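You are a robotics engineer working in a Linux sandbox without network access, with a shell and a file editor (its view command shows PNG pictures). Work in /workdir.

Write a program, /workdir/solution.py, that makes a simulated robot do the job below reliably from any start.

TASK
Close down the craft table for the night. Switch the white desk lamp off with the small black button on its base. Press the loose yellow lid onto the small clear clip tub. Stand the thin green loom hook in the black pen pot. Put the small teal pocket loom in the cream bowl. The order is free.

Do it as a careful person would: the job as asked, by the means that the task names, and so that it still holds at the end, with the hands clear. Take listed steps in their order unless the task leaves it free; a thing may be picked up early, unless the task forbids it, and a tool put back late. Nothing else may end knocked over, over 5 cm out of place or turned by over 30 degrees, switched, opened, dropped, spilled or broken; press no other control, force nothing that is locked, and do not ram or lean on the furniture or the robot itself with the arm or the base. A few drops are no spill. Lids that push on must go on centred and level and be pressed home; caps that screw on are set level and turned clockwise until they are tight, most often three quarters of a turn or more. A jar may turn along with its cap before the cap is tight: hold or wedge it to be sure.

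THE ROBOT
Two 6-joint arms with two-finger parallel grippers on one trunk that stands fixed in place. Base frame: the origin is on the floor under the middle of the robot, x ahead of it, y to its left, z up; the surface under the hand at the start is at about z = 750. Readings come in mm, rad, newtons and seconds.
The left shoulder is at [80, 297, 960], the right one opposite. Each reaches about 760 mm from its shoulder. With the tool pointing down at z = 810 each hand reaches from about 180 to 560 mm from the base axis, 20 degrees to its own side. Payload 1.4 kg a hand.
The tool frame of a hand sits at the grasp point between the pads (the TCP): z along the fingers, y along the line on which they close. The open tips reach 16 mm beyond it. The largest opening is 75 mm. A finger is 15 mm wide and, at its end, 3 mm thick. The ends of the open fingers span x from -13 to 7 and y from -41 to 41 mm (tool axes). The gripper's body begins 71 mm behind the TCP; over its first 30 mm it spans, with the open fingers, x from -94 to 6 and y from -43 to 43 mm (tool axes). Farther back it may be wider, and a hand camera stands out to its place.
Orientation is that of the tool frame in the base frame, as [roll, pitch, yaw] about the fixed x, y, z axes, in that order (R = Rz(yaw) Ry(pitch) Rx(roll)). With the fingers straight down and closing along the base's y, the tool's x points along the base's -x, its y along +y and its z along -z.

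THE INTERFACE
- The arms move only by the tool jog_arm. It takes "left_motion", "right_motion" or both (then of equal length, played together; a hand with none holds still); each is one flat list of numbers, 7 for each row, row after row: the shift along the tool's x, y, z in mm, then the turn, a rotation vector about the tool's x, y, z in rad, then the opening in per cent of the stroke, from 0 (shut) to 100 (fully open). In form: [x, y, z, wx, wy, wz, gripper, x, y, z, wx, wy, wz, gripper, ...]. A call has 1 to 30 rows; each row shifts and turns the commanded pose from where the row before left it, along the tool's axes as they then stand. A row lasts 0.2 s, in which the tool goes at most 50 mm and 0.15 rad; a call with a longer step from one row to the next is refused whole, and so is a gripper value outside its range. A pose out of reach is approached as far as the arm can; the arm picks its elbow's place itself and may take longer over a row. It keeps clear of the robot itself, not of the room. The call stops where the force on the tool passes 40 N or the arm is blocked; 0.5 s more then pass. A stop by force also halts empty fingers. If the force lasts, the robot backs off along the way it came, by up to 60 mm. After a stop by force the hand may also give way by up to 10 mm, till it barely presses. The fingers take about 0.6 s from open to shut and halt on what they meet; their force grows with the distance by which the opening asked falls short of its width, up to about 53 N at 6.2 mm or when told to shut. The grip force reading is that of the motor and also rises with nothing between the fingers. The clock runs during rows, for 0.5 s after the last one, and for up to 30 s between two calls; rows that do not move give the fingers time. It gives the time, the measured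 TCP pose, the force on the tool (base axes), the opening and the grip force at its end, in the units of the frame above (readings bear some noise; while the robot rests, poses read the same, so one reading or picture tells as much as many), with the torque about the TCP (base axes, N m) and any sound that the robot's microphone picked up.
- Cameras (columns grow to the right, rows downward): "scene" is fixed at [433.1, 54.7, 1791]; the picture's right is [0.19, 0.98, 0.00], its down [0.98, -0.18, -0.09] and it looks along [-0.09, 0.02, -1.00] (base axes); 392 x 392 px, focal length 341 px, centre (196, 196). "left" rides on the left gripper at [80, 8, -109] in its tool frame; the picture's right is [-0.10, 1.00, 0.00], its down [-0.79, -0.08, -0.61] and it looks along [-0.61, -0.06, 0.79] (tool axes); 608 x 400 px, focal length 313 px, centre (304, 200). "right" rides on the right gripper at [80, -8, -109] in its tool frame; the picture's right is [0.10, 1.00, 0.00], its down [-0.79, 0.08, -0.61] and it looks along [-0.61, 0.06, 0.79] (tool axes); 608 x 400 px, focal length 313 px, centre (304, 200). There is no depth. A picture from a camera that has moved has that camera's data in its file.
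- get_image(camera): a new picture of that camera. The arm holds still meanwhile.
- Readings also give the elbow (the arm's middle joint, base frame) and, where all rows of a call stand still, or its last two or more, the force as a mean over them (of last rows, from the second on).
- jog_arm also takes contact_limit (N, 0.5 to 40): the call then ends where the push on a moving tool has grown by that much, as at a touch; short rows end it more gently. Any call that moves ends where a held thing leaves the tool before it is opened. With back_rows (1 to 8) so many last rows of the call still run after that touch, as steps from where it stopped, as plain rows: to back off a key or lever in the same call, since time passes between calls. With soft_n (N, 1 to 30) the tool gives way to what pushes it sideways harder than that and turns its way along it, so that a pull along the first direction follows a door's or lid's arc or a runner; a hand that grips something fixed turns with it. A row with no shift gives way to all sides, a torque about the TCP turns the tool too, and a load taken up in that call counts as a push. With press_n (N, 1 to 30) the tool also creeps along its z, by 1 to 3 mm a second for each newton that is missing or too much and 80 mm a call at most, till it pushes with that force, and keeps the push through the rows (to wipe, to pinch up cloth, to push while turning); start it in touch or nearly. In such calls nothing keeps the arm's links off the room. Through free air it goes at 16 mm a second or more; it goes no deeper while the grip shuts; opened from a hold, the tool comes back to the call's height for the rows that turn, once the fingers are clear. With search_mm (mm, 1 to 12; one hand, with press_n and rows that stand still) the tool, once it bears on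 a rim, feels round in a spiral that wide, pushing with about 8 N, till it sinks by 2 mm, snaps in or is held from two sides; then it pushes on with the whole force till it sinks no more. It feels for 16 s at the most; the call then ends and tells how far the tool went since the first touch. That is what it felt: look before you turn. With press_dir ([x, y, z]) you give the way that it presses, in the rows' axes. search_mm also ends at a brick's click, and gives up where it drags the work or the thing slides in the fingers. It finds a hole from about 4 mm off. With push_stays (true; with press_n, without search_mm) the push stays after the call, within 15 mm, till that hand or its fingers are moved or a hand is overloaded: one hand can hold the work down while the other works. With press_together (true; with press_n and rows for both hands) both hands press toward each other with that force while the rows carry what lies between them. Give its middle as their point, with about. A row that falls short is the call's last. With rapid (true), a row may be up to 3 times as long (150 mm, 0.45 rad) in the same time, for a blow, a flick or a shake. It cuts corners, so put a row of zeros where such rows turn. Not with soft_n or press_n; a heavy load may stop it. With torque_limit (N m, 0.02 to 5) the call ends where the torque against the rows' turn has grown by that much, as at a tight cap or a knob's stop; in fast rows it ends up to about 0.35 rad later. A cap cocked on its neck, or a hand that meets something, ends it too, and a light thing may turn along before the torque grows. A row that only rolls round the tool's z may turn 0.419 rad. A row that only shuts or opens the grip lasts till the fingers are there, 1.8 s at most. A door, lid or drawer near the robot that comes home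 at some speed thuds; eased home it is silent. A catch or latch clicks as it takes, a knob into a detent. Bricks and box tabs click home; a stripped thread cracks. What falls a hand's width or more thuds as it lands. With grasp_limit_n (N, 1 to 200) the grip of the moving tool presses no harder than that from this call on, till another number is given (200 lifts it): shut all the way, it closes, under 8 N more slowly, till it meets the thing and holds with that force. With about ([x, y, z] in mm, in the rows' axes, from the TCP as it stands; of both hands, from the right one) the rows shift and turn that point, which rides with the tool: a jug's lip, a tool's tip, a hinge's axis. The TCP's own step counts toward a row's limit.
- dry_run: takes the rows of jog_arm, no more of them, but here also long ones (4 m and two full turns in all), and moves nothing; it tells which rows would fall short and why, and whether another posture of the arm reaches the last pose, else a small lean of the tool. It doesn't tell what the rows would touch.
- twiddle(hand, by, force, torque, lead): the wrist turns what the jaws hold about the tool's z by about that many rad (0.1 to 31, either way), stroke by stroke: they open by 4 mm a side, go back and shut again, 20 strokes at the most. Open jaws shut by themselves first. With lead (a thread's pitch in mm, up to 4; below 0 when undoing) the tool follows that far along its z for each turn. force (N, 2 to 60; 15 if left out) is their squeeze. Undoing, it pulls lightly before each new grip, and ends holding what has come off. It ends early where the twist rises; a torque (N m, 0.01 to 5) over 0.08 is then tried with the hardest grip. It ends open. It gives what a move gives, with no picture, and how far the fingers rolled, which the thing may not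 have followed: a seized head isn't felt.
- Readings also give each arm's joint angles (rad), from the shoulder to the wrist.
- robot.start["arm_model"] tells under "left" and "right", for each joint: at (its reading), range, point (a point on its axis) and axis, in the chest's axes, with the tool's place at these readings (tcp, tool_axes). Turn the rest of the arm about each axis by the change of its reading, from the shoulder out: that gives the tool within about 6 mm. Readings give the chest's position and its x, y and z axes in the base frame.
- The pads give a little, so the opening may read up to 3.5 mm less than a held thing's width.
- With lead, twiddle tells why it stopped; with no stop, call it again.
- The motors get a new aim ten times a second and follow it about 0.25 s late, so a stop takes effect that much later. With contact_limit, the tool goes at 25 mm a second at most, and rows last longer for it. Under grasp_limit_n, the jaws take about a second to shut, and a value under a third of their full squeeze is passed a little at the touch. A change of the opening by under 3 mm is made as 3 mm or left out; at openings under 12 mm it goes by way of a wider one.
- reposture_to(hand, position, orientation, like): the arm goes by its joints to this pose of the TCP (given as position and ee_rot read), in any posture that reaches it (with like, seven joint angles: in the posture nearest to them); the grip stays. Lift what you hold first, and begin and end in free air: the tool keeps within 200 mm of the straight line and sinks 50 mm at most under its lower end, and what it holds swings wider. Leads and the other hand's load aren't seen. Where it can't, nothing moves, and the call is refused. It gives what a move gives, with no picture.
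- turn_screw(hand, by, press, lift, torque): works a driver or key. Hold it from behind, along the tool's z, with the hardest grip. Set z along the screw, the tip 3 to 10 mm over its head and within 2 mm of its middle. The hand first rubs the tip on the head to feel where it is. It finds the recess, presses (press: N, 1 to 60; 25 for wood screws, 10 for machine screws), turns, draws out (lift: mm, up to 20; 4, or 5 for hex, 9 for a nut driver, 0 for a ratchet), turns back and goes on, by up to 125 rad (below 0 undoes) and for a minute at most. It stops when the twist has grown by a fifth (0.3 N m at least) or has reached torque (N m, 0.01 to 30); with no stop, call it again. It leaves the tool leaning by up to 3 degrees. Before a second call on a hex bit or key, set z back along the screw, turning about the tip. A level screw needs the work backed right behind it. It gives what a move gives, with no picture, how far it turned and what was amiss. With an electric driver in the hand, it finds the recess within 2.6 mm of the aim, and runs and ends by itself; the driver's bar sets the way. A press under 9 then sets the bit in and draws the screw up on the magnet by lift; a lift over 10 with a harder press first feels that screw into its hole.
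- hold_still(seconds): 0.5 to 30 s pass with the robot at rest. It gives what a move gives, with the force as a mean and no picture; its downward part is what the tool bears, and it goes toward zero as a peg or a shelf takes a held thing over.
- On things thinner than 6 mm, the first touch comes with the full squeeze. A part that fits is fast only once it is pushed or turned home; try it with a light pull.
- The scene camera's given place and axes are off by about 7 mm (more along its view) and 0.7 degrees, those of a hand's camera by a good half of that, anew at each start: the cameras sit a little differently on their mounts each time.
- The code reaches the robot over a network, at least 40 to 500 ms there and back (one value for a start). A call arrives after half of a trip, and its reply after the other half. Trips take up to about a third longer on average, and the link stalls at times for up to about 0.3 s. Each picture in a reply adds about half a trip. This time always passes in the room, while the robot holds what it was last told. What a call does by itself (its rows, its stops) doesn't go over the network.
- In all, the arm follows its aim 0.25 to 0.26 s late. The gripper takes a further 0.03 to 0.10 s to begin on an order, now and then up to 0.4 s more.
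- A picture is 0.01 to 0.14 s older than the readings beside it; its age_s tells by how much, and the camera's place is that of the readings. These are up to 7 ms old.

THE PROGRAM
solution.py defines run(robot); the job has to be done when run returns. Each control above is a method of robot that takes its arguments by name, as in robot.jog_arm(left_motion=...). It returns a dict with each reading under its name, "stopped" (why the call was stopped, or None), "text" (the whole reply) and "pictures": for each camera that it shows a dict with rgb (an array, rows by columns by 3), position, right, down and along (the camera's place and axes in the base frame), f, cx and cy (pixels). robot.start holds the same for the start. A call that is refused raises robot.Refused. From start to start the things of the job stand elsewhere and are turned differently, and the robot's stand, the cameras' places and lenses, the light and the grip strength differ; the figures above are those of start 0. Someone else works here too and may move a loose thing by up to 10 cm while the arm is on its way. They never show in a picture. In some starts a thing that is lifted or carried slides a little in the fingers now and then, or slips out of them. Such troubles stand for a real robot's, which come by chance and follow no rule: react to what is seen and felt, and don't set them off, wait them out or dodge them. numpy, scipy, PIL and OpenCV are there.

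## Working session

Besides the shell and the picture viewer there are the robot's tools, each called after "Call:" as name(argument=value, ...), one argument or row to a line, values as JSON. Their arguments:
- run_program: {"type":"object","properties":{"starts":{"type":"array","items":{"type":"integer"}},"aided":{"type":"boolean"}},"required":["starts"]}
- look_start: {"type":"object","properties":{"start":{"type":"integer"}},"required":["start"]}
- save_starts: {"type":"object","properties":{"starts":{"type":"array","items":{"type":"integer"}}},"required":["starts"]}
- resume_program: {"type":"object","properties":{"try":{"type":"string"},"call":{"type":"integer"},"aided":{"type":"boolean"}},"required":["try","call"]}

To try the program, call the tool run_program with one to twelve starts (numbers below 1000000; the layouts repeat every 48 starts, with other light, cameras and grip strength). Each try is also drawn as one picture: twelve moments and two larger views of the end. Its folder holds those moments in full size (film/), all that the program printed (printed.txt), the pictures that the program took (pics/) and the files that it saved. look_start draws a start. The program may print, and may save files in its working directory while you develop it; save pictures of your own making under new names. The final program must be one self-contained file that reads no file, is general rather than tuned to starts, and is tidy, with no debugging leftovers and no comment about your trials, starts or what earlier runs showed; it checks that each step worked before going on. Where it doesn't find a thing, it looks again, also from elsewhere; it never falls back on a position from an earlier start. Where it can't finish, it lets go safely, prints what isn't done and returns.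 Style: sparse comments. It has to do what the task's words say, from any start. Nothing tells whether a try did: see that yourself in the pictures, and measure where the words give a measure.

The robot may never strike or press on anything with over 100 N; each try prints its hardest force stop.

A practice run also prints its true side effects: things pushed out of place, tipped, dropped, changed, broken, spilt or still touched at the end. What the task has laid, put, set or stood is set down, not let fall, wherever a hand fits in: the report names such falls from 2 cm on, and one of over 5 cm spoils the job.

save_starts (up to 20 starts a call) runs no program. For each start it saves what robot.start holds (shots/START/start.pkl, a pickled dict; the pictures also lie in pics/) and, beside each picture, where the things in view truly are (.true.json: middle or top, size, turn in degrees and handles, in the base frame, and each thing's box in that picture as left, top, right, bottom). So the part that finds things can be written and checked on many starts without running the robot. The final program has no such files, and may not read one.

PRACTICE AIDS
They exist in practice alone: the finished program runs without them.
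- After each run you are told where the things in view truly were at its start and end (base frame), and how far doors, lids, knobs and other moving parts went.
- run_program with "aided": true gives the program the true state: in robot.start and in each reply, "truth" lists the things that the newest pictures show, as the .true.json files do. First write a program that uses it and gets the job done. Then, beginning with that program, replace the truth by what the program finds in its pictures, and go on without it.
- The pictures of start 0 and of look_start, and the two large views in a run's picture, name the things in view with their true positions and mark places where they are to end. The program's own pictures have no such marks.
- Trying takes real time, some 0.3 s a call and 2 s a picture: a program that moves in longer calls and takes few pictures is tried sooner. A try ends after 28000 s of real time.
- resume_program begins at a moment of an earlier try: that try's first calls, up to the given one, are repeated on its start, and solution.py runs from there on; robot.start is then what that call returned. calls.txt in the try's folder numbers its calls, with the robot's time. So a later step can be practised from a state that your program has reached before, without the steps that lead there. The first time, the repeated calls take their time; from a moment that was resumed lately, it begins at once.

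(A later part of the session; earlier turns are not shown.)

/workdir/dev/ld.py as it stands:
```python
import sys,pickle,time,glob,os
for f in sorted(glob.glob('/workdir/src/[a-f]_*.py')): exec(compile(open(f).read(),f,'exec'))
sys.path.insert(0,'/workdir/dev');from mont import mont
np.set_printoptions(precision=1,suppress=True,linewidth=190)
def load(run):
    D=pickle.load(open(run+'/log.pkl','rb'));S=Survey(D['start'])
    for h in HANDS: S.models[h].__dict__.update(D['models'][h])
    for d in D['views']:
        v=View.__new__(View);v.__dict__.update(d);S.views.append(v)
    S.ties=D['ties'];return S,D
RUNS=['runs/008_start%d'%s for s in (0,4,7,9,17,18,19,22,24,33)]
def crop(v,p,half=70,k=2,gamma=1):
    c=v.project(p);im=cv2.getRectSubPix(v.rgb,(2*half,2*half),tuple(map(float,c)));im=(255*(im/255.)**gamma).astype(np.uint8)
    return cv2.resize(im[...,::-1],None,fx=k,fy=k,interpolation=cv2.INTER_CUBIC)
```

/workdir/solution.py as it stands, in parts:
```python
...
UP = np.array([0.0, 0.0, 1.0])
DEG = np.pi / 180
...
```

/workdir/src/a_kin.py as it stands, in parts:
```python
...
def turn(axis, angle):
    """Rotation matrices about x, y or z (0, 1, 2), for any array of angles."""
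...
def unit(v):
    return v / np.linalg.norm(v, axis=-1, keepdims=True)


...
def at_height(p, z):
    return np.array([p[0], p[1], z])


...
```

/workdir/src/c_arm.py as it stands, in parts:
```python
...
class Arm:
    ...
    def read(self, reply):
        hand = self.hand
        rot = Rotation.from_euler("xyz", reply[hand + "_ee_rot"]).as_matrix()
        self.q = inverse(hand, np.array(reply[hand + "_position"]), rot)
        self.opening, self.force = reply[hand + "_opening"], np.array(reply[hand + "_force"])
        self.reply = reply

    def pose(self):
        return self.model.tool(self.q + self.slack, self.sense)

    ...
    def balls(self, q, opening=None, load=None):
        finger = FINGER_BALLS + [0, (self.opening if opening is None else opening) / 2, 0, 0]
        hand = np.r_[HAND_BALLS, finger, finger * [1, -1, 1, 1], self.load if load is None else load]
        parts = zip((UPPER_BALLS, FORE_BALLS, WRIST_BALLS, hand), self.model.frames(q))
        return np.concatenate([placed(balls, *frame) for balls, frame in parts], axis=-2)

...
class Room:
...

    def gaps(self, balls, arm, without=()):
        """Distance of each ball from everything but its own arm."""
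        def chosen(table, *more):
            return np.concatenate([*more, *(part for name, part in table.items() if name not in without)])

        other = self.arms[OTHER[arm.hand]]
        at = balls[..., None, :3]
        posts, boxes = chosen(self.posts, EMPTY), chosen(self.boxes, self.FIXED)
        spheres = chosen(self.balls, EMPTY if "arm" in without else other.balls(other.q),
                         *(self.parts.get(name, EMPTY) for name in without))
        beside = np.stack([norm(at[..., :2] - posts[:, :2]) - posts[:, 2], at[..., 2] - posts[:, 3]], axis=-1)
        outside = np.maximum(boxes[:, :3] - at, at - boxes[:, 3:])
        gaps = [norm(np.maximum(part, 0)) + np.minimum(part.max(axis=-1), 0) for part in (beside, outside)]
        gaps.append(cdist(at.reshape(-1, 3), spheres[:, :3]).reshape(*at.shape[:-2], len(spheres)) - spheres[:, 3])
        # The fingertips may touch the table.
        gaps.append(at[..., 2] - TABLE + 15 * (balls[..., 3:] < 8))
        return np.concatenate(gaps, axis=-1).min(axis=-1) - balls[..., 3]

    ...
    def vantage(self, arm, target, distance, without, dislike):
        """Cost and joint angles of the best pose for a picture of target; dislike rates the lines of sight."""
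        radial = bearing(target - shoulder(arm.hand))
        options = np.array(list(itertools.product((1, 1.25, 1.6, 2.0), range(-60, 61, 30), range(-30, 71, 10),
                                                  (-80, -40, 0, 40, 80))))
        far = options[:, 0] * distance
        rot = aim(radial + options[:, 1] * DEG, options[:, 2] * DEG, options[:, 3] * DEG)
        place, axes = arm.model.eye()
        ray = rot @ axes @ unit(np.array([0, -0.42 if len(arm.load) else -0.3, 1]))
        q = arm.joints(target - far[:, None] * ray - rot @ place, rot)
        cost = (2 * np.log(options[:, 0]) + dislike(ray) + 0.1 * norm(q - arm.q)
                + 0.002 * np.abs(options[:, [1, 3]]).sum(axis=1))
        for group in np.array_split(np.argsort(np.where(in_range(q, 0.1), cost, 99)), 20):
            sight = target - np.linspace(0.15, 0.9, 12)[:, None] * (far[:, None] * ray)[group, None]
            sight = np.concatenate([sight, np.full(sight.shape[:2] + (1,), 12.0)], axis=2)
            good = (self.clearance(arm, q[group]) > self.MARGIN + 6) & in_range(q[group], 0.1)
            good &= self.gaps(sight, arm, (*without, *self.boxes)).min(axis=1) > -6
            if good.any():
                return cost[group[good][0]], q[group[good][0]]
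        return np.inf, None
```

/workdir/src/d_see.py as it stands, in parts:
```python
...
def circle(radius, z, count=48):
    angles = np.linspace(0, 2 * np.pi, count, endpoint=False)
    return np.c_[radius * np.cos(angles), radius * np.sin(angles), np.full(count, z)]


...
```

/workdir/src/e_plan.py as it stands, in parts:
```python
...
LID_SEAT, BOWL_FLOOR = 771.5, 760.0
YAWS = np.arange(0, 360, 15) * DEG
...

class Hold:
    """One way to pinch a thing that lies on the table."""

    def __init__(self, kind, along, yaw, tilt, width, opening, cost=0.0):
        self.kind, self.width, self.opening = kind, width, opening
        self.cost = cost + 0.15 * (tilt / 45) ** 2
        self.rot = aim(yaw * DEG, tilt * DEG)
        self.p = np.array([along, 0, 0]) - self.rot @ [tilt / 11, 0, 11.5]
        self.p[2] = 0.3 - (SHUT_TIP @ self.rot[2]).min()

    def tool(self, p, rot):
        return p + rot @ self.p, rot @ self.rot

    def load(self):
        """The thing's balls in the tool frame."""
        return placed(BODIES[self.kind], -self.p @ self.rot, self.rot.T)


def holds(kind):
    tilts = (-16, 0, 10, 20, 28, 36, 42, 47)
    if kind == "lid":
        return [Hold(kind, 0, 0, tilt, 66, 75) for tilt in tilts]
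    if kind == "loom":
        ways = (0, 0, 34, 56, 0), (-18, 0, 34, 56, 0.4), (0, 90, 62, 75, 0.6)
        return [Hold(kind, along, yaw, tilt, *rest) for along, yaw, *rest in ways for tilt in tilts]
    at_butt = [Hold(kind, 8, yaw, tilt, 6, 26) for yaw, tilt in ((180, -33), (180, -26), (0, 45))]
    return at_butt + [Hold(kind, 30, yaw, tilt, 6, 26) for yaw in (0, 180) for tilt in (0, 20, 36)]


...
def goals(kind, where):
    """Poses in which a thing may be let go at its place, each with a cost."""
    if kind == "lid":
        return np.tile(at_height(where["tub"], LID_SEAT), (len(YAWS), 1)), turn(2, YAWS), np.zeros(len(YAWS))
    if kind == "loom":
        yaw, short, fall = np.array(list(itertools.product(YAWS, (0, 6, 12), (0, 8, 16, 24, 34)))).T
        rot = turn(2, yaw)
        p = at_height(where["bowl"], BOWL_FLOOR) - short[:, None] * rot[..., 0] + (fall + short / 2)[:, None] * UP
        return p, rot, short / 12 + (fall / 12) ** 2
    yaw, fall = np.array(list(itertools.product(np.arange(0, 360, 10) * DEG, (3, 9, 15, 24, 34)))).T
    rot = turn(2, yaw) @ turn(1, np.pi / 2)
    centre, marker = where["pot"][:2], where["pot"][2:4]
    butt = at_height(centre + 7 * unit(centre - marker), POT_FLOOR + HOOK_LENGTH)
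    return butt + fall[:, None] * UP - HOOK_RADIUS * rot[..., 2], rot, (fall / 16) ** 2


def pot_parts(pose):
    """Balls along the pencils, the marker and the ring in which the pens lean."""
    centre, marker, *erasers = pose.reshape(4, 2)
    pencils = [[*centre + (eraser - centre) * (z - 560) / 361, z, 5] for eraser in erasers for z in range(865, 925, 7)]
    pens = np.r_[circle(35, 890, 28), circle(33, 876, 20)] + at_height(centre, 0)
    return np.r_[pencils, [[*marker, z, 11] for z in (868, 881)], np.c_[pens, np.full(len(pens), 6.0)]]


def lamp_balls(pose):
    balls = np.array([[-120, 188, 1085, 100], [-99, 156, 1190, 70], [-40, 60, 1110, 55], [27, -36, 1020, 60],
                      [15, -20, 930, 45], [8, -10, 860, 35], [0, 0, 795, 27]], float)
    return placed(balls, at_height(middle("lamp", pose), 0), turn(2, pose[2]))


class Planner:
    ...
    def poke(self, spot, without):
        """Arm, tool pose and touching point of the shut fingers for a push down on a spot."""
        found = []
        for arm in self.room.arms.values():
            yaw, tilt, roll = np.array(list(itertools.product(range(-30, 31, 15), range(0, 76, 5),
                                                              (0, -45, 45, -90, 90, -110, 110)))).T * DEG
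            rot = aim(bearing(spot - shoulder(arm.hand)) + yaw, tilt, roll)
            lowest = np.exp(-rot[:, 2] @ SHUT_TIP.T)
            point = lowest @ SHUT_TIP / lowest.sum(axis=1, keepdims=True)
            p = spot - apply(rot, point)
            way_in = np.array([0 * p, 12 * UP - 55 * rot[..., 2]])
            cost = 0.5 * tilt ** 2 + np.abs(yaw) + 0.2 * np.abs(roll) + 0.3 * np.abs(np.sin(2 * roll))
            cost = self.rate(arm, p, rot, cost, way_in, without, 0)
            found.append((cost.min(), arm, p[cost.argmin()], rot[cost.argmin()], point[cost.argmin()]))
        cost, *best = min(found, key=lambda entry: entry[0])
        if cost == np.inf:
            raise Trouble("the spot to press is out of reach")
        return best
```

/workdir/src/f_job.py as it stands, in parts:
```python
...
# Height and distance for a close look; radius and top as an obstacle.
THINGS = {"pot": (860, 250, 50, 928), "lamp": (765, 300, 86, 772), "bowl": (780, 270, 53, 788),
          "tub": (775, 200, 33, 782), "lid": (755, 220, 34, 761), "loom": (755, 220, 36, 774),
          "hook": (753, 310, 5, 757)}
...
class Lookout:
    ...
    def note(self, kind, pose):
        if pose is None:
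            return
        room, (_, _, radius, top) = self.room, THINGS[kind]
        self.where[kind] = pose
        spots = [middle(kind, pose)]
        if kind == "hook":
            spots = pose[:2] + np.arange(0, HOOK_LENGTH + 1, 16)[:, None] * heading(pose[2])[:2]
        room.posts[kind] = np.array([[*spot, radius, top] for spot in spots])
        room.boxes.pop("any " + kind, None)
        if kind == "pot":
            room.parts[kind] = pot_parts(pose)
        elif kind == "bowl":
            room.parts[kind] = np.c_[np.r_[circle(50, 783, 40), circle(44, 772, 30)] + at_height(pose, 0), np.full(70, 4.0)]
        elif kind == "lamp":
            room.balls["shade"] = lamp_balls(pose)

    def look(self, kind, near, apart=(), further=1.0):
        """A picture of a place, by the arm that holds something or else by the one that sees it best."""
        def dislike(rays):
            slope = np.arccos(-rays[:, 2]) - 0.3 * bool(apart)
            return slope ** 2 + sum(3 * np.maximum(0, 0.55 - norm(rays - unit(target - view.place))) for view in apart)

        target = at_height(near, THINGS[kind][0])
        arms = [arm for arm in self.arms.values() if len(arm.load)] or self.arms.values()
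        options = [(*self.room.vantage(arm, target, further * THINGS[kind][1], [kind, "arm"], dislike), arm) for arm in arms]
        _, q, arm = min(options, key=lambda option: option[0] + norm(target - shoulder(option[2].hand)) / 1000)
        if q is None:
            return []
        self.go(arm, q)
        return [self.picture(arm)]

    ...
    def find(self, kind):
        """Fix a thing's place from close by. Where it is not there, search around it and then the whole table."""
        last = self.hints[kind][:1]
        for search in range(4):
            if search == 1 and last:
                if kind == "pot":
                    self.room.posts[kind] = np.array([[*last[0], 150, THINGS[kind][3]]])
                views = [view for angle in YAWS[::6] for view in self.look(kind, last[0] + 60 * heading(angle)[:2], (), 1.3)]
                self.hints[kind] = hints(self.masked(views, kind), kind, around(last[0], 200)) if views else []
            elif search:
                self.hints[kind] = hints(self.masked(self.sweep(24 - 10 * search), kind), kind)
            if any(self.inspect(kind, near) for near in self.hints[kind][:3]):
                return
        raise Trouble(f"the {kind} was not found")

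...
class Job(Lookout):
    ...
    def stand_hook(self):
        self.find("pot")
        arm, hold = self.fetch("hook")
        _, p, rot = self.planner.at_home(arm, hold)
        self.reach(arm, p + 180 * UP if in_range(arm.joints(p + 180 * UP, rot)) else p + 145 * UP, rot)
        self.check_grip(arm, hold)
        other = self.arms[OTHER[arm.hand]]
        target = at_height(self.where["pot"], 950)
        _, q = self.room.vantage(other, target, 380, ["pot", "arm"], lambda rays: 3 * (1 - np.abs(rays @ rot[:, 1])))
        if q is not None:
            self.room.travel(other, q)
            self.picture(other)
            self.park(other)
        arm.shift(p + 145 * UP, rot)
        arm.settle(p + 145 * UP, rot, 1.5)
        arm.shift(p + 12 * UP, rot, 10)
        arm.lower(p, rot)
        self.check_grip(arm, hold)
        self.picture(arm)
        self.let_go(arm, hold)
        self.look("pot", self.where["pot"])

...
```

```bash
        if callable(f) and not n.startswith("_") and n not in ("stance", "park", "go", "picture", "masked", "check_grip", "reach"): setattr(cls, n, traced(f))
for n in "lower", "press", "settle", "set_grip": setattr(Arm, n, traced(getattr(Arm, n)))
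for n in "fetch", "poke": setattr(Planner, n, traced(getattr(Planner, n)))
measure = traced(measure); measure_button = traced(measure_button); hints = traced(hints)
_picture = Lookout.picture
def picture(self, arm, reply=None):
    v = _picture(self, arm, reply); v.tool = arm.pose(); v.load = arm.load; v.opening = arm.opening; v.call = NCALL[0]; EXTRA.append(v)
    log("pic", len(EXTRA) - 1, arm.hand, "ties", v.ties, "slack", np.degrees(v.slack) * 10); return v
Lookout.picture = picture
_send = Arm.send
def send(self, orders, **o):
    ok = _send(self, orders, **o); r = self.reply
    extra = [l for l in r["text"].split("\n") if l and not l.startswith(("left_", "right_", "time_s", "chest")) and "joints allow" not in l and "stops so far" not in l]
    log("mv#%d %s t%.0f" % (NCALL[0], self.hand[0], r["time_s"]), self.pose()[0], "F", self.force, "o%.1f g%.0f" % (self.opening, r[self.hand + "_grip_force"]), *([">>", r["stopped"], extra] if extra or r["stopped"] else []))
    return ok
Arm.send = send
_init = Job.__init__
def init(self, robot): _init(self, robot); JOB.append(self)
Job.__init__ = init
class Counted:
    def __init__(self, robot): self.robot, self.start = robot, robot.start; self.Refused = robot.Refused
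    def __getattr__(self, n):
        f = getattr(self.robot, n)
        def g(*a, **k): NCALL[0] += 1; return f(*a, **k)
        return g
_run = run
def run(robot):
    try: _run(Counted(robot))
    except Exception: log(traceback.format_exc()); print(traceback.format_exc()[-700:])
    finally:
        j = JOB[0]
        pickle.dump(dict(start=robot.start, ties=j.survey.ties, views=[v.__dict__ for v in EXTRA], where=j.where, models={h: m.__dict__ for h, m in j.survey.models.items()}), open("log.pkl", "wb"))
EOF
cat > build.sh <<'EOF'
#!/bin/sh
# build.sh [dev]: concatenate the parts into solution.py
cd /workdir
cat src/a_*.py src/b_*.py src/c_*.py src/d_*.py src/e_*.py src/f_*.py > solution.py
[ "$1" = dev ] && cat dev/wrap.py >> solution.py
[ -n "$2" ] && cat "$2" >> solution.py
python -m py_compile solution.py && rm -rf __pycache__
EOF
chmod +x build.sh; sed -i 's/\[a-d\]_/[a-f]_/' dev/ld.py
cat > dev/pl.py <<'EOF'
# offline planner test on true positions
exec(open('dev/ld.py').read())
from tab import truth
class Rb: pass
for s in map(int,sys.argv[1:]):
    T=truth(s);rb=Rb();rb.start=pickle.load(open(f'shots/{s}/start.pkl','rb'));J=Job(rb)
    g=lambda n:np.array(T[n]['centre'][:2],float) if n in T else None
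    b=g('desk lamp switch');FIX={4:dict(bowl=(716,-25)),17:dict(bowl=(677,-112),pot=(499,-74)),31:dict(bowl=(613,-128))}.get(s,{})
    ly={4:49,17:48,31:48,7:-41,18:-40,33:-40,35:-40}.get(s,5)*DEG
    if b is None: b=np.array([690,-300.])
    J.note('lamp',np.r_[b,ly])
    lid=g('lid') if 'lid' in T else b+192*heading(ly+(180-25.4)*DEG)[:2]
    J.note('lid',np.r_[lid,0]);J.note('tub',np.r_[g('clip tub'),0])
    J.note('loom',np.r_[g('pocket loom'),T['pocket loom']['yaw']*DEG])
    J.note('bowl',np.r_[FIX.get('bowl',g('sorting bowl') if 'sorting bowl' in T else (350,-200)),0])
    y=T['spare loom hook']['yaw']*DEG;J.note('hook',np.r_[g('spare loom hook')-64*heading(y)[:2],y])
    c=np.array(FIX.get('pot',g('pen pot') if 'pen pot' in T else (250,-50)),float);y=T.get('pen pot',{'yaw':0})['yaw']*DEG
    J.note('pot',np.r_[c,c+16*heading(y+173*DEG)[:2],c+43*heading(y+61*DEG)[:2],c-43*heading(y+61*DEG)[:2]])
    o='%2d'%s;t=time.time()
    for k in 'lid','loom','hook':
        sp=np.array([[x,y,TABLE] for x in range(250,520,45) for y in range(-250,400,45)],float)
        ok=[all(norm(p[:2]-q[:2])>q[2]+(80 if k=='hook' else 60) for n,P in J.room.posts.items() if n!=k for q in P) for p in sp];sp=sp[ok]
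        sp=sp[np.argsort(norm(sp[:,:2]-[380,0])+norm(sp[:,:2]-J.where[k][:2])/2)][:24]
        try:
            arm,hold,ax,stop=J.planner.fetch(k,sp)
            o+=' | %s %s x%.0f t%.0f '%(k,arm.hand[0],hold.p[0],np.degrees(np.arccos(-hold.rot[2,2])))
            if stop is not None:
                o+='RELAY%s '%stop[0][:2];J.note(k,np.r_[stop[0][:2],bearing(stop[1][:,0])]);arm,hold,ax,stop=J.planner.fetch(k,None);o+='%s x%.0f t%.0f '%(arm.hand[0],hold.p[0],np.degrees(np.arccos(-hold.rot[2,2])))
            c,p,rot=J.planner.at_home(arm,hold);o+='c%.1f+%.1f z%.0f'%(J.planner.on_table(arm,hold,lying(k,J.where[k])).min(),c,p[2])
        except Trouble as e: o+=' | %s FAIL'%k
        del J.room.posts[k]
    try:
        arm,p,rot,pt=J.planner.poke(at_height(b,775),['lamp']);o+=' | btn %s t%.0f q%s'%(arm.hand[0],np.degrees(np.arccos(-rot[2,2])),arm.joints(p,rot)[[2,5]])
    except Trouble: o+=' btn FAIL'
    print(o,'%.0fs'%(time.time()-t),flush=True)
EOF
python dev/pl.py $(seq 0 35)
```

```text
 0 | lid l x-2 t20 c0.1+0.0 z789 | loom l x0 t0 c0.0+0.3 z776 | hook l x32 t20 RELAY[327.  300.4] l x4 t33 c0.1+2.8 z902 | btn l t50 q[ 0.9 -0. ] 3s
 1 | lid l x-2 t20 c0.0+0.0 z789 | loom r x0 t0 c0.1+0.2 z776 | hook l x30 t0 RELAY[327.  234.6] l x5 t26 c0.1+2.9 z901 | btn l t55 q[1. 0.] 4s
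 2 | lid l x-2 t20 c0.0+0.0 z789 | loom l x-5 t47 c0.2+0.4 z776 | hook l x4 t33 c0.1+3.4 z902 | btn l t65 q[0.9 1.5] 3s
 3 | lid l x-2 t20 c0.0+0.0 z789 | loom r x-0 t20 RELAY[475. -25.] l x-2 t20 c0.0+0.0 z778 | hook l x30 t0 RELAY[282.  345.4] l x4 t33 c0.1+3.2 z902 | btn l t55 q[ 0.9 -1.5] 6s
 4 | lid l x-2 t20 c0.0+0.0 z789 | loom FAIL | hook l x30 t0 RELAY[353.   54.6] l x4 t33 c0.2+3.4 z902 | btn l t55 q[ 0.9 -1.5] 1s
 5 | lid l x-2 t20 c0.0+0.0 z789 | loom l x-4 t36 c0.1+0.1 z777 | hook l x30 t0 RELAY[305.4 187. ] l x4 t33 c0.1+2.8 z902 | btn l t55 q[ 1. -0.] 2s
 6 | lid l x-2 t20 c0.0+0.0 z789 | loom l x-4 t36 c0.1+0.1 z777 | hook l x30 t0 RELAY[282.  255.4] l x4 t33 c0.1+3.3 z902 | btn l t55 q[ 0.8 -0. ] 2s
 7 | lid r x-5 t47 c0.2+0.0 z788 | loom r x-2 t20 c0.1+0.0 z778 | hook r x4 t33 c0.2+3.6 z902 | btn r t55 q[ 0.9 -0. ] 2s
 8 | lid r x-4 t36 c0.1+0.0 z789 | loom r x-1 t10 c0.0+0.0 z777 | hook l x30 t0 RELAY[305.4  52. ] l x4 t33 c0.1+3.2 z902 | btn r t65 q[ 0.9 -1.5] 2s
 9 | lid l x0 t0 c0.0+0.0 z788 | loom l x-4 t36 c0.2+0.1 z777 | hook l x30 t0 RELAY[327.  210.4] l x4 t33 c0.1+2.9 z902 | btn l t45 q[ 1.1 -0. ] 2s
10 | lid l x-4 t36 c0.1+0.0 z789 | loom r x-3 t28 c0.1+0.0 z778 | hook l x32 t20 RELAY[ 282.  -170.4] r x4 t33 c0.2+2.9 z902 | btn l t55 q[ 1. -0.] 2s
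11 | lid l x-3 t28 c0.1+0.0 z789 | loom l x-3 t28 c0.1+0.0 z778 | hook l x30 t0 RELAY[327.  300.4] l x4 t33 c0.1+3.4 z902 | btn l t55 q[1. 0.] 3s
12 | lid l x-2 t20 c0.0+0.0 z789 | loom FAIL | hook l x30 t0 RELAY[430. 309.] l x4 t33 c0.2+2.9 z902 | btn l t55 q[ 0.8 -0. ] 3s
13 | lid l x-2 t20 c0.0+0.0 z789 | loom r x-1 t10 c0.0+0.0 z777 | hook l x4 t33 c0.2+3.2 z902 | btn l t55 q[ 0.8 -0. ] 2s
14 | lid l x-2 t20 c0.0+0.0 z789 | loom r x-2 t20 c0.1+0.0 z778 | hook l x4 t33 c0.1+3.1 z902 | btn l t55 q[ 0.8 -0. ] 2s
15 | lid l x0 t0 c0.0+0.0 z788 | loom l x-3 t28 c1.0+0.2 z778 | hook FAIL | btn l t45 q[0.9 0. ] 2s
16 | lid l x-3 t28 c0.1+0.0 z789 | loom r x0 t0 c0.7+0.2 z776 | hook l x30 t0 RELAY[295. 264.] l x4 t33 c0.2+2.8 z902 | btn l t45 q[ 1.1 -0. ] 3s
17 | lid l x-2 t20 c0.0+0.0 z789 | loom l x-23 t47 RELAY[430.  20.] r x-5 t42 c0.2+0.4 z777 | hook l x30 t0 RELAY[308.   99.6] l x4 t33 c0.1+2.8 z902 | btn l t55 q[ 0.9 -1.5] 3s
18 | lid r x2 t16 c0.2+0.1 z789 | loom r x-1 t10 c0.0+0.0 z777 | hook r x4 t33 c0.4+3.5 z902 | btn r t50 q[1.5 0. ] 2s
19 | lid l x-4 t36 c0.1+0.0 z789 | loom r x-1 t10 c0.1+0.0 z777 | hook l x30 t0 RELAY[282.  210.4] l x4 t33 c0.1+3.4 z902 | btn r t70 q[0.6 1.7] 3s
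20 | lid l x-2 t20 c0.0+0.0 z789 | loom r x-1 t10 c0.0+0.0 z777 | hook l x4 t33 c0.4+2.8 z902 | btn l t55 q[ 1. -0.] 3s
21 | lid l x-2 t20 c0.0+0.0 z789 | loom l x-3 t28 c0.1+0.0 z778 | hook l x30 t0 RELAY[340. 354.] l x4 t33 c0.1+3.5 z902 | btn l t65 q[0.9 1.5] 3s
22 | lid l x-2 t20 c0.0+0.0 z789 | loom l x-4 t36 c0.1+0.1 z777 | hook l x30 t0 RELAY[372.   99.6] r x4 t33 c0.3+2.8 z902 | btn l t55 q[1. 0.] 3s
23 | lid l x-2 t20 c0.0+0.0 z789 | loom l x-1 t10 c0.1+0.0 z777 | hook FAIL | btn l t55 q[1. 0.] 3s
24 | lid l x-2 t20 c0.1+0.0 z789 | loom l x-3 t28 c0.1+0.1 z778 | hook l x30 t0 RELAY[398.  144.6] l x4 t33 c0.2+4.3 z902 | btn l t50 q[ 0.9 -0. ] 3s
25 | lid l x-2 t20 c0.0+0.0 z789 | loom l x-3 t28 c0.1+0.0 z778 | hook l x30 t0 RELAY[417.  120.4] l x4 t33 c0.2+3.2 z902 | btn l t65 q[0.9 1.5] 3s
26 | lid l x-2 t20 c0.0+0.0 z789 | loom r x-3 t28 c0.1+0.0 z778 | hook r x4 t33 c0.5+3.6 z902 | btn l t55 q[1. 0.] 3s
27 | lid l x-2 t20 c0.1+0.0 z789 | loom r x-1 t10 c0.1+0.0 z777 | hook l x4 t33 c0.2+3.2 z902 | btn l t60 q[0.9 1.5] 3s
28 | lid l x-3 t28 c0.1+0.0 z789 | loom l x-3 t28 c0.1+0.0 z778 | hook l x32 t20 RELAY[327.   54.6] r x4 t33 c0.3+2.9 z902 | btn l t55 q[1. 0.] 3s
29 | lid l x-2 t20 c0.0+0.0 z789 | loom r x-3 t28 c0.1+0.0 z778 | hook l x30 t0 RELAY[372.  210.4] l x4 t33 c0.1+3.3 z902 | btn l t65 q[0.9 1.5] 2s
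30 | lid l x-3 t28 c0.1+0.0 z789 | loom r x-1 t10 c0.0+0.0 z777 | hook l x4 t33 c0.1+2.9 z902 | btn l t55 q[ 1. -0.] 2s
31 | lid l x-2 t20 c0.0+0.0 z789 | loom l x-5 t47 RELAY[475. 110.] r x-4 t36 c0.2+0.1 z777 | hook l x34 t36 RELAY[308.   54.6] l x4 t33 c0.1+3.2 z902 | btn l t55 q[ 0.9 -1.5] 3s
32 | lid l x-2 t20 c0.0+0.0 z789 | loom l x-3 t28 c0.1+0.1 z778 | hook l x30 t0 RELAY[327.  300.4] l x4 t33 c0.1+2.9 z902 | btn l t55 q[1. 0.] 3s
33 | lid r x-3 t28 RELAY[ 475. -115.] l x-5 t47 c0.2+0.1 z788 | loom r x-3 t28 c0.1+0.0 z778 | hook l x4 t33 c0.2+3.4 z902 | btn r t55 q[ 1.4 -0. ] 3s
34 | lid l x-2 t20 c0.0+0.0 z789 | loom r x-1 t10 c0.1+0.0 z777 | hook l x34 t36 RELAY[327.  345.4] l x5 t26 c0.1+2.9 z901 | btn l t55 q[1. 0.] 3s
35 | lid r x-3 t28 RELAY[ 475. -160.] l x-5 t42 c0.1+0.0 z788 | loom r x-3 t28 c0.1+0.0 z778 | hook l x30 t0 RELAY[430. 354.] l x4 t33 c0.2+3.3 z902 | btn r t55 q[ 1.4 -0. ] 3s
```

```bash
cd /workdir; export OPENBLAS_NUM_THREADS=1; python - <<'EOF'
s=open('/workdir/src/e_plan.py').read()
s=s.replace("tilts = (-16, 0, 10, 20, 28, 36, 42, 47)","tilts = (-30, -16, 0, 10, 20, 28, 36, 42, 47)")
s=s.replace("""    return at_butt + [Hold(kind, 30, yaw, tilt, 6, 26) for yaw in (0, 180) for tilt in (0, 20, 36)]""",
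"""    return at_butt + [Hold(kind, along, yaw, tilt, 6.5, 26, along / 200) for along in (30, 56, 74)
                      for yaw in (0, 180) for tilt in (-20, 0, 20, 36)]""")
s=s.replace("""        yaw, short, fall = np.array(list(itertools.product(YAWS, (0, 6, 12), (0, 8, 16, 24, 34)))).T
        rot = turn(2, yaw)
        p = at_height(where["bowl"], BOWL_FLOOR) - short[:, None] * rot[..., 0] + (fall + short / 2)[:, None] * UP
        return p, rot, short / 12 + (fall / 12) ** 2
    yaw, fall = np.array(list(itertools.product(np.arange(0, 360, 10) * DEG, (3, 9, 15, 24, 34)))).T
    rot = turn(2, yaw) @ turn(1, np.pi / 2)
    centre, marker = where["pot"][:2], where["pot"][2:4]
    butt = at_height(centre + 7 * unit(centre - marker), POT_FLOOR + HOOK_LENGTH)
    return butt + fall[:, None] * UP - HOOK_RADIUS * rot[..., 2], rot, (fall / 16) ** 2
""","""        yaw, short, fall, pitch = grid(YAWS, (0, 6, 12), (0, 8, 16, 24, 34), (0, 10 * DEG))
        rot = turn(2, yaw) @ turn(1, -pitch)
        p = at_height(where["bowl"], BOWL_FLOOR) - short[:, None] * rot[..., 0] + (fall + short / 2)[:, None] * UP
        return p, rot, short / 12 + (fall / 12) ** 2 + 5 * pitch
    yaw, fall, lean = grid(np.arange(0, 360, 10) * DEG, (3, 8, 13, 20, 32), np.array([0, 4, 7]) * DEG)
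    rot = turn(2, yaw) @ turn(1, np.pi / 2 - lean)
    centre, marker = where["pot"][:2], where["pot"][2:4]
    # The hook's lower part goes down the gap across from the marker.
    gap = at_height(centre + 7 * unit(centre - marker), POT_FLOOR + 35) + fall[:, None] * UP
    return gap - rot @ [HOOK_LENGTH - 35, 0, HOOK_RADIUS], rot, (fall / 14) ** 2 + 3 * lean
""")
s=s.replace("""class Hold:""","""def grid(*ranges):
    return np.array(list(itertools.product(*ranges))).T


class Hold:""")
s=s.replace("""            yaw, tilt, roll = np.array(list(itertools.product(range(-30, 31, 15), range(0, 76, 5),
                                                              (0, -45, 45, -90, 90, -110, 110)))).T * DEG""","""            yaw, tilt, roll = grid(range(-30, 31, 15), range(0, 76, 5), (0, -45, 45, -90, 90, -110, 110)) * DEG""")
open('/workdir/src/e_plan.py','w').write(s)
EOF
python dev/pl.py 0 1 2 3 4 12 15 17 23 24 33 | cut -c1-230
```

```text
 0 | lid l x-2 t20 c0.1+0.0 z789 | loom l x0 t0 c0.0+0.3 z776 | hook l x32 t20 RELAY[327.  300.4] l x4 t33 c0.1+1.9 z892 | btn l t50 q[ 0.9 -0. ] 7s
 1 | lid l x-2 t20 c0.0+0.0 z789 | loom r x0 t0 c0.1+0.2 z776 | hook l x30 t0 RELAY[295. 354.] l x4 t33 c0.1+1.9 z892 | btn l t55 q[1. 0.] 6s
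 2 | lid l x-2 t20 c0.0+0.0 z789 | loom l x-5 t47 c0.2+0.4 z776 | hook l x72 t20 c0.6+0.7 z815 | btn l t65 q[0.9 1.5] 4s
 3 | lid l x-2 t20 c0.0+0.0 z789 | loom r x-0 t20 RELAY[475. -25.] l x-2 t20 c0.0+0.0 z778 | hook r x72 t20 c0.9+2.2 z814 | btn l t55 q[ 0.9 -1.5] 10s
 4 | lid l x-2 t20 c0.0+0.0 z789 | loom l x-23 t47 c0.8+5.0 z788 | hook l x30 t0 RELAY[385.  46.] r x72 t20 c0.4+1.1 z815 | btn l t55 q[ 0.9 -1.5] 4s
12 | lid l x-2 t20 c0.0+0.0 z789 | loom FAIL | hook l x58 t20 RELAY[218.  144.6] r x72 t20 c0.4+0.9 z815 | btn l t55 q[ 0.8 -0. ] 7s
15 | lid l x0 t0 c0.0+0.0 z788 | loom l x-3 t28 c1.0+0.2 z778 | hook l x32 t20 RELAY[218.  144.6] r x72 t20 c0.4+1.0 z815 | btn l t45 q[0.9 0. ] 7s
17 | lid l x-2 t20 c0.0+0.0 z789 | loom l x-23 t47 RELAY[430.  20.] r x-5 t42 c0.2+0.4 z777 | hook l x30 t0 RELAY[308.   99.6] r x72 t20 c0.4+1.3 z815 | btn l t55 q[ 0.9 -1.5] 5s
23 | lid l x-2 t20 c0.0+0.0 z789 | loom l x-1 t10 c0.1+0.0 z777 | hook l x32 t20 RELAY[250. 399.] l x4 t33 c0.1+1.8 z892 | btn l t55 q[1. 0.] 7s
24 | lid l x-2 t20 c0.1+0.0 z789 | loom l x-3 t28 c0.1+0.1 z778 | hook l x32 t20 RELAY[353.  255.4] l x70 t36 c0.5+0.9 z815 | btn l t50 q[ 0.9 -0. ] 7s
33 | lid r x-3 t28 RELAY[ 475. -115.] l x-5 t47 c0.2+0.1 z788 | loom r x-3 t28 c0.1+0.0 z778 | hook l x72 t20 c0.5+0.8 z815 | btn r t55 q[ 1.4 -0. ] 5s
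```

```bash
cd /workdir; export OPENBLAS_NUM_THREADS=1; python - <<'EOF'
s=open('/workdir/src/e_plan.py').read()
a=s.index("def pot_parts"); b=s.index("def lamp_balls")
s=s[:a]+'''def pencil_balls(pose):
    return np.array([[*pose[:2] + (eraser - pose[:2]) * (z - 560) / 361, z, 5]
                     for eraser in (pose[4:6], pose[6:]) for z in range(866, 925, 7)])


def pen_balls(pose):
    """The marker, and the ring in which the pens lean."""
    ring = np.r_[circle(35, 890, 28), circle(33, 876, 20)] + at_height(pose, 0)
    return np.r_[[[*pose[2:4], z, 11] for z in (868, 881)], np.c_[ring, np.full(len(ring), 6.0)]]


'''+s[b:]
open('/workdir/src/e_plan.py','w').write(s)
s=open('/workdir/src/f_job.py').read()
s=s.replace('"pot": (860, 250, 50, 928)','"pot": (860, 250, 41, 897)')
s=s.replace("""            room.parts[kind] = pot_parts(pose)
""","""            room.parts[kind], room.balls["pencils"] = pen_balls(pose), pencil_balls(pose)
            room.posts["pot wall"] = np.array([[*pose[:2], 42, 850]])
""")
s=s.replace("[[*last[0], 150, THINGS[kind][3]]]","[[*last[0], 150, PENCIL_TOP]]")
s=s.replace('further * THINGS[kind][1], [kind, "arm"], dislike)','further * THINGS[kind][1], own, dislike)')
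s=s.replace("""        target = at_height(near, THINGS[kind][0])
""","""        target = at_height(near, THINGS[kind][0])
        own = ["arm", kind, *["pot wall", "pencils"] * (kind == "pot")]
""")
s=s.replace('380, ["pot", "arm"], lambda','380, ["pot", "pencils", "arm"], lambda')
open('/workdir/src/f_job.py','w').write(s)
s=open('/workdir/src/c_arm.py').read()
s=s.replace("""            good &= self.gaps(sight, arm, (*without, *self.boxes)).min(axis=1) > -6""","""            good &= self.gaps(sight, arm, (*without, *self.boxes), False).min(axis=1) > -6""")
s=s.replace("def gaps(self, balls, arm, without=()):","def gaps(self, balls, arm, without=(), parts=True):")
s=s.replace("for name in without))\n        beside","for name in without if parts))\n        beside")
open('/workdir/src/c_arm.py','w').write(s)
EOF
python dev/pl.py 0 1 2 3 4 12 15 17 23 24 33 | cut -c1-230; ./build.sh dev
```

```text
 0 | lid l x-2 t20 c0.1+0.0 z789 | loom l x-1 t10 c0.2+0.0 z777 | hook l x32 t20 RELAY[327.  300.4] l x4 t33 c0.1+1.9 z892 | btn l t50 q[ 0.9 -0. ] 10s
 1 | lid l x-2 t20 c0.0+0.0 z789 | loom r x-1 t10 c0.2+0.0 z777 | hook l x30 t0 RELAY[295. 309.] l x4 t33 c0.1+1.9 z892 | btn l t55 q[1. 0.] 10s
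 2 | lid l x-2 t20 c0.0+0.0 z789 | loom l x-5 t42 c0.2+0.2 z777 | hook l x4 t33 c0.1+2.8 z899 | btn l t65 q[0.9 1.5] 6s
 3 | lid l x-2 t20 c0.0+0.0 z789 | loom r x-0 t20 RELAY[475.  20.] l x-1 t10 c0.0+0.0 z777 | hook r x28 t20 RELAY[ 417.  -170.4] r x4 t33 c0.2+2.7 z899 | btn l t55 q[ 0.9 -1.5] 15s
 4 | lid l x-2 t20 c0.0+0.0 z789 | loom l x-23 t47 c0.8+5.0 z788 | hook l x30 t0 RELAY[372.   99.6] r x4 t33 c0.3+2.7 z899 | btn l t55 q[ 0.9 -1.5] 5s
12 | lid l x-2 t20 c0.0+0.0 z789 | loom l x0 t0 RELAY[475.  20.] l x-2 t20 c0.1+0.0 z778 | hook l x30 t0 RELAY[430. 309.] l x4 t33 c0.2+2.1 z892 | btn l t55 q[ 0.8 -0. ] 13s
15 | lid l x0 t0 c0.0+0.0 z788 | loom r x-1 t10 c0.7+0.0 z777 | hook l x32 t20 RELAY[250. 354.] l x4 t33 c0.1+2.4 z892 | btn l t45 q[0.9 0. ] 8s
17 | lid l x-2 t20 c0.0+0.0 z789 | loom l x-23 t47 RELAY[430.  20.] r x-5 t42 c0.2+0.4 z777 | hook l x30 t0 RELAY[329.6  97. ] r x4 t33 c0.3+2.0 z892 | btn l t55 q[ 0.9 -1.5] 5s
23 | lid l x-2 t20 c0.0+0.0 z789 | loom l x-1 t10 c0.0+0.0 z777 | hook l x32 t20 RELAY[250. 354.] l x4 t33 c0.1+1.8 z892 | btn l t55 q[1. 0.] 8s
24 | lid l x-2 t20 c0.1+0.0 z789 | loom l x-3 t28 c0.1+0.1 z778 | hook l x32 t20 RELAY[353.   99.6] l x4 t33 c0.2+3.0 z899 | btn l t50 q[ 0.9 -0. ] 8s
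33 | lid r x-3 t28 RELAY[ 475. -115.] l x-5 t47 c0.2+0.1 z788 | loom r x-3 t28 c0.1+0.0 z778 | hook l x4 t33 c0.2+2.8 z899 | btn r t55 q[ 1.4 -0. ] 6s
```

Call:
run_program(
  starts=[0],
)

```text
start 0: the program ran to its end; ended at 354 s after 188 calls; force stops 0; side effects: none; picture: runs/009_start0/film.png
truly, at the start (base frame, mm): desk lamp switch middle [720.0, 183.0, 772.0], slid to -0.0 (shut 0.0, open 2.0); clip tub middle [405.0, 211.0, 765.0], turned 87.0 degrees; spare loom hook middle [296.0, 222.0, 753.0], turned 163.0 degrees; pen pot top [231.0, 38.0, 754.0], turned -31.0 degrees; pocket loom middle [393.0, 111.0, 761.0], turned -169.0 degrees; sorting bowl top [374.0, -54.0, 757.0], turned 108.0 degrees; pencil middle [203.0, 22.0, 839.0], turned 31.0 degrees; pencil middle [259.0, 54.0, 839.0], turned -150.0 degrees; pen middle [232.0, 9.0, 825.0], turned 89.0 degrees; pen middle [255.0, 23.0, 825.0], turned 151.0 degrees; pen middle [232.0, 66.0, 825.0], turned -95.0 degrees; marker pen middle [218.0, 48.0, 821.0], turned 75.0 degrees; pen pot middle [231.0, 38.0, 799.0], turned -31.0 degrees; sorting bowl middle [374.0, -54.0, 769.0], turned 108.0 degrees; lid middle [540.0, 250.0, 755.0], turned -90.0 degrees
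truly, at the end (base frame, mm): desk lamp switch middle [720.0, 183.0, 772.0], slid to -0.0 (shut 0.0, open 2.0); spare loom hook middle [241.0, 23.0, 813.0], turned 128.0 degrees; pen pot top [231.0, 38.0, 754.0], turned -31.0 degrees; pocket loom middle [375.0, -51.0, 776.0], turned 75.0 degrees; sorting bowl top [374.0, -54.0, 757.0], turned 108.0 degrees; kitchen scale middle [300.0, -550.0, 759.0], turned -90.0 degrees; lid middle [406.0, 211.0, 778.0], turned -140.0 degrees; kitchen scale tare button middle [214.0, -605.0, 769.0], slid to -0.0 (shut 0.0, open 2.0); pen middle [232.0, 66.0, 825.0], turned -95.0 degrees; loose blue loom band middle [444.0, -521.0, 751.0]; loose blue loom band middle [465.0, -500.0, 751.0]; marker pen middle [218.0, 48.0, 821.0], turned 75.0 degrees; loose blue loom band middle [467.0, -519.0, 752.0]; pencil middle [203.0, 22.0, 839.0], turned 31.0 degrees; loom hook middle [538.0, -342.0, 753.0], turned 48.0 degrees; pen pot middle [231.0, 38.0, 799.0], turned -31.0 degrees
truly, parts that move: desk lamp switch slides from 0 (shut) to 2 (open) mm: -0 at the start, -0 to 1.8 on the way, -0 at the end; kitchen scale tare button slides from 0 (shut) to 2 (open) mm: -0 at the start, -0 to -0 on the way, -0 at the end
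```

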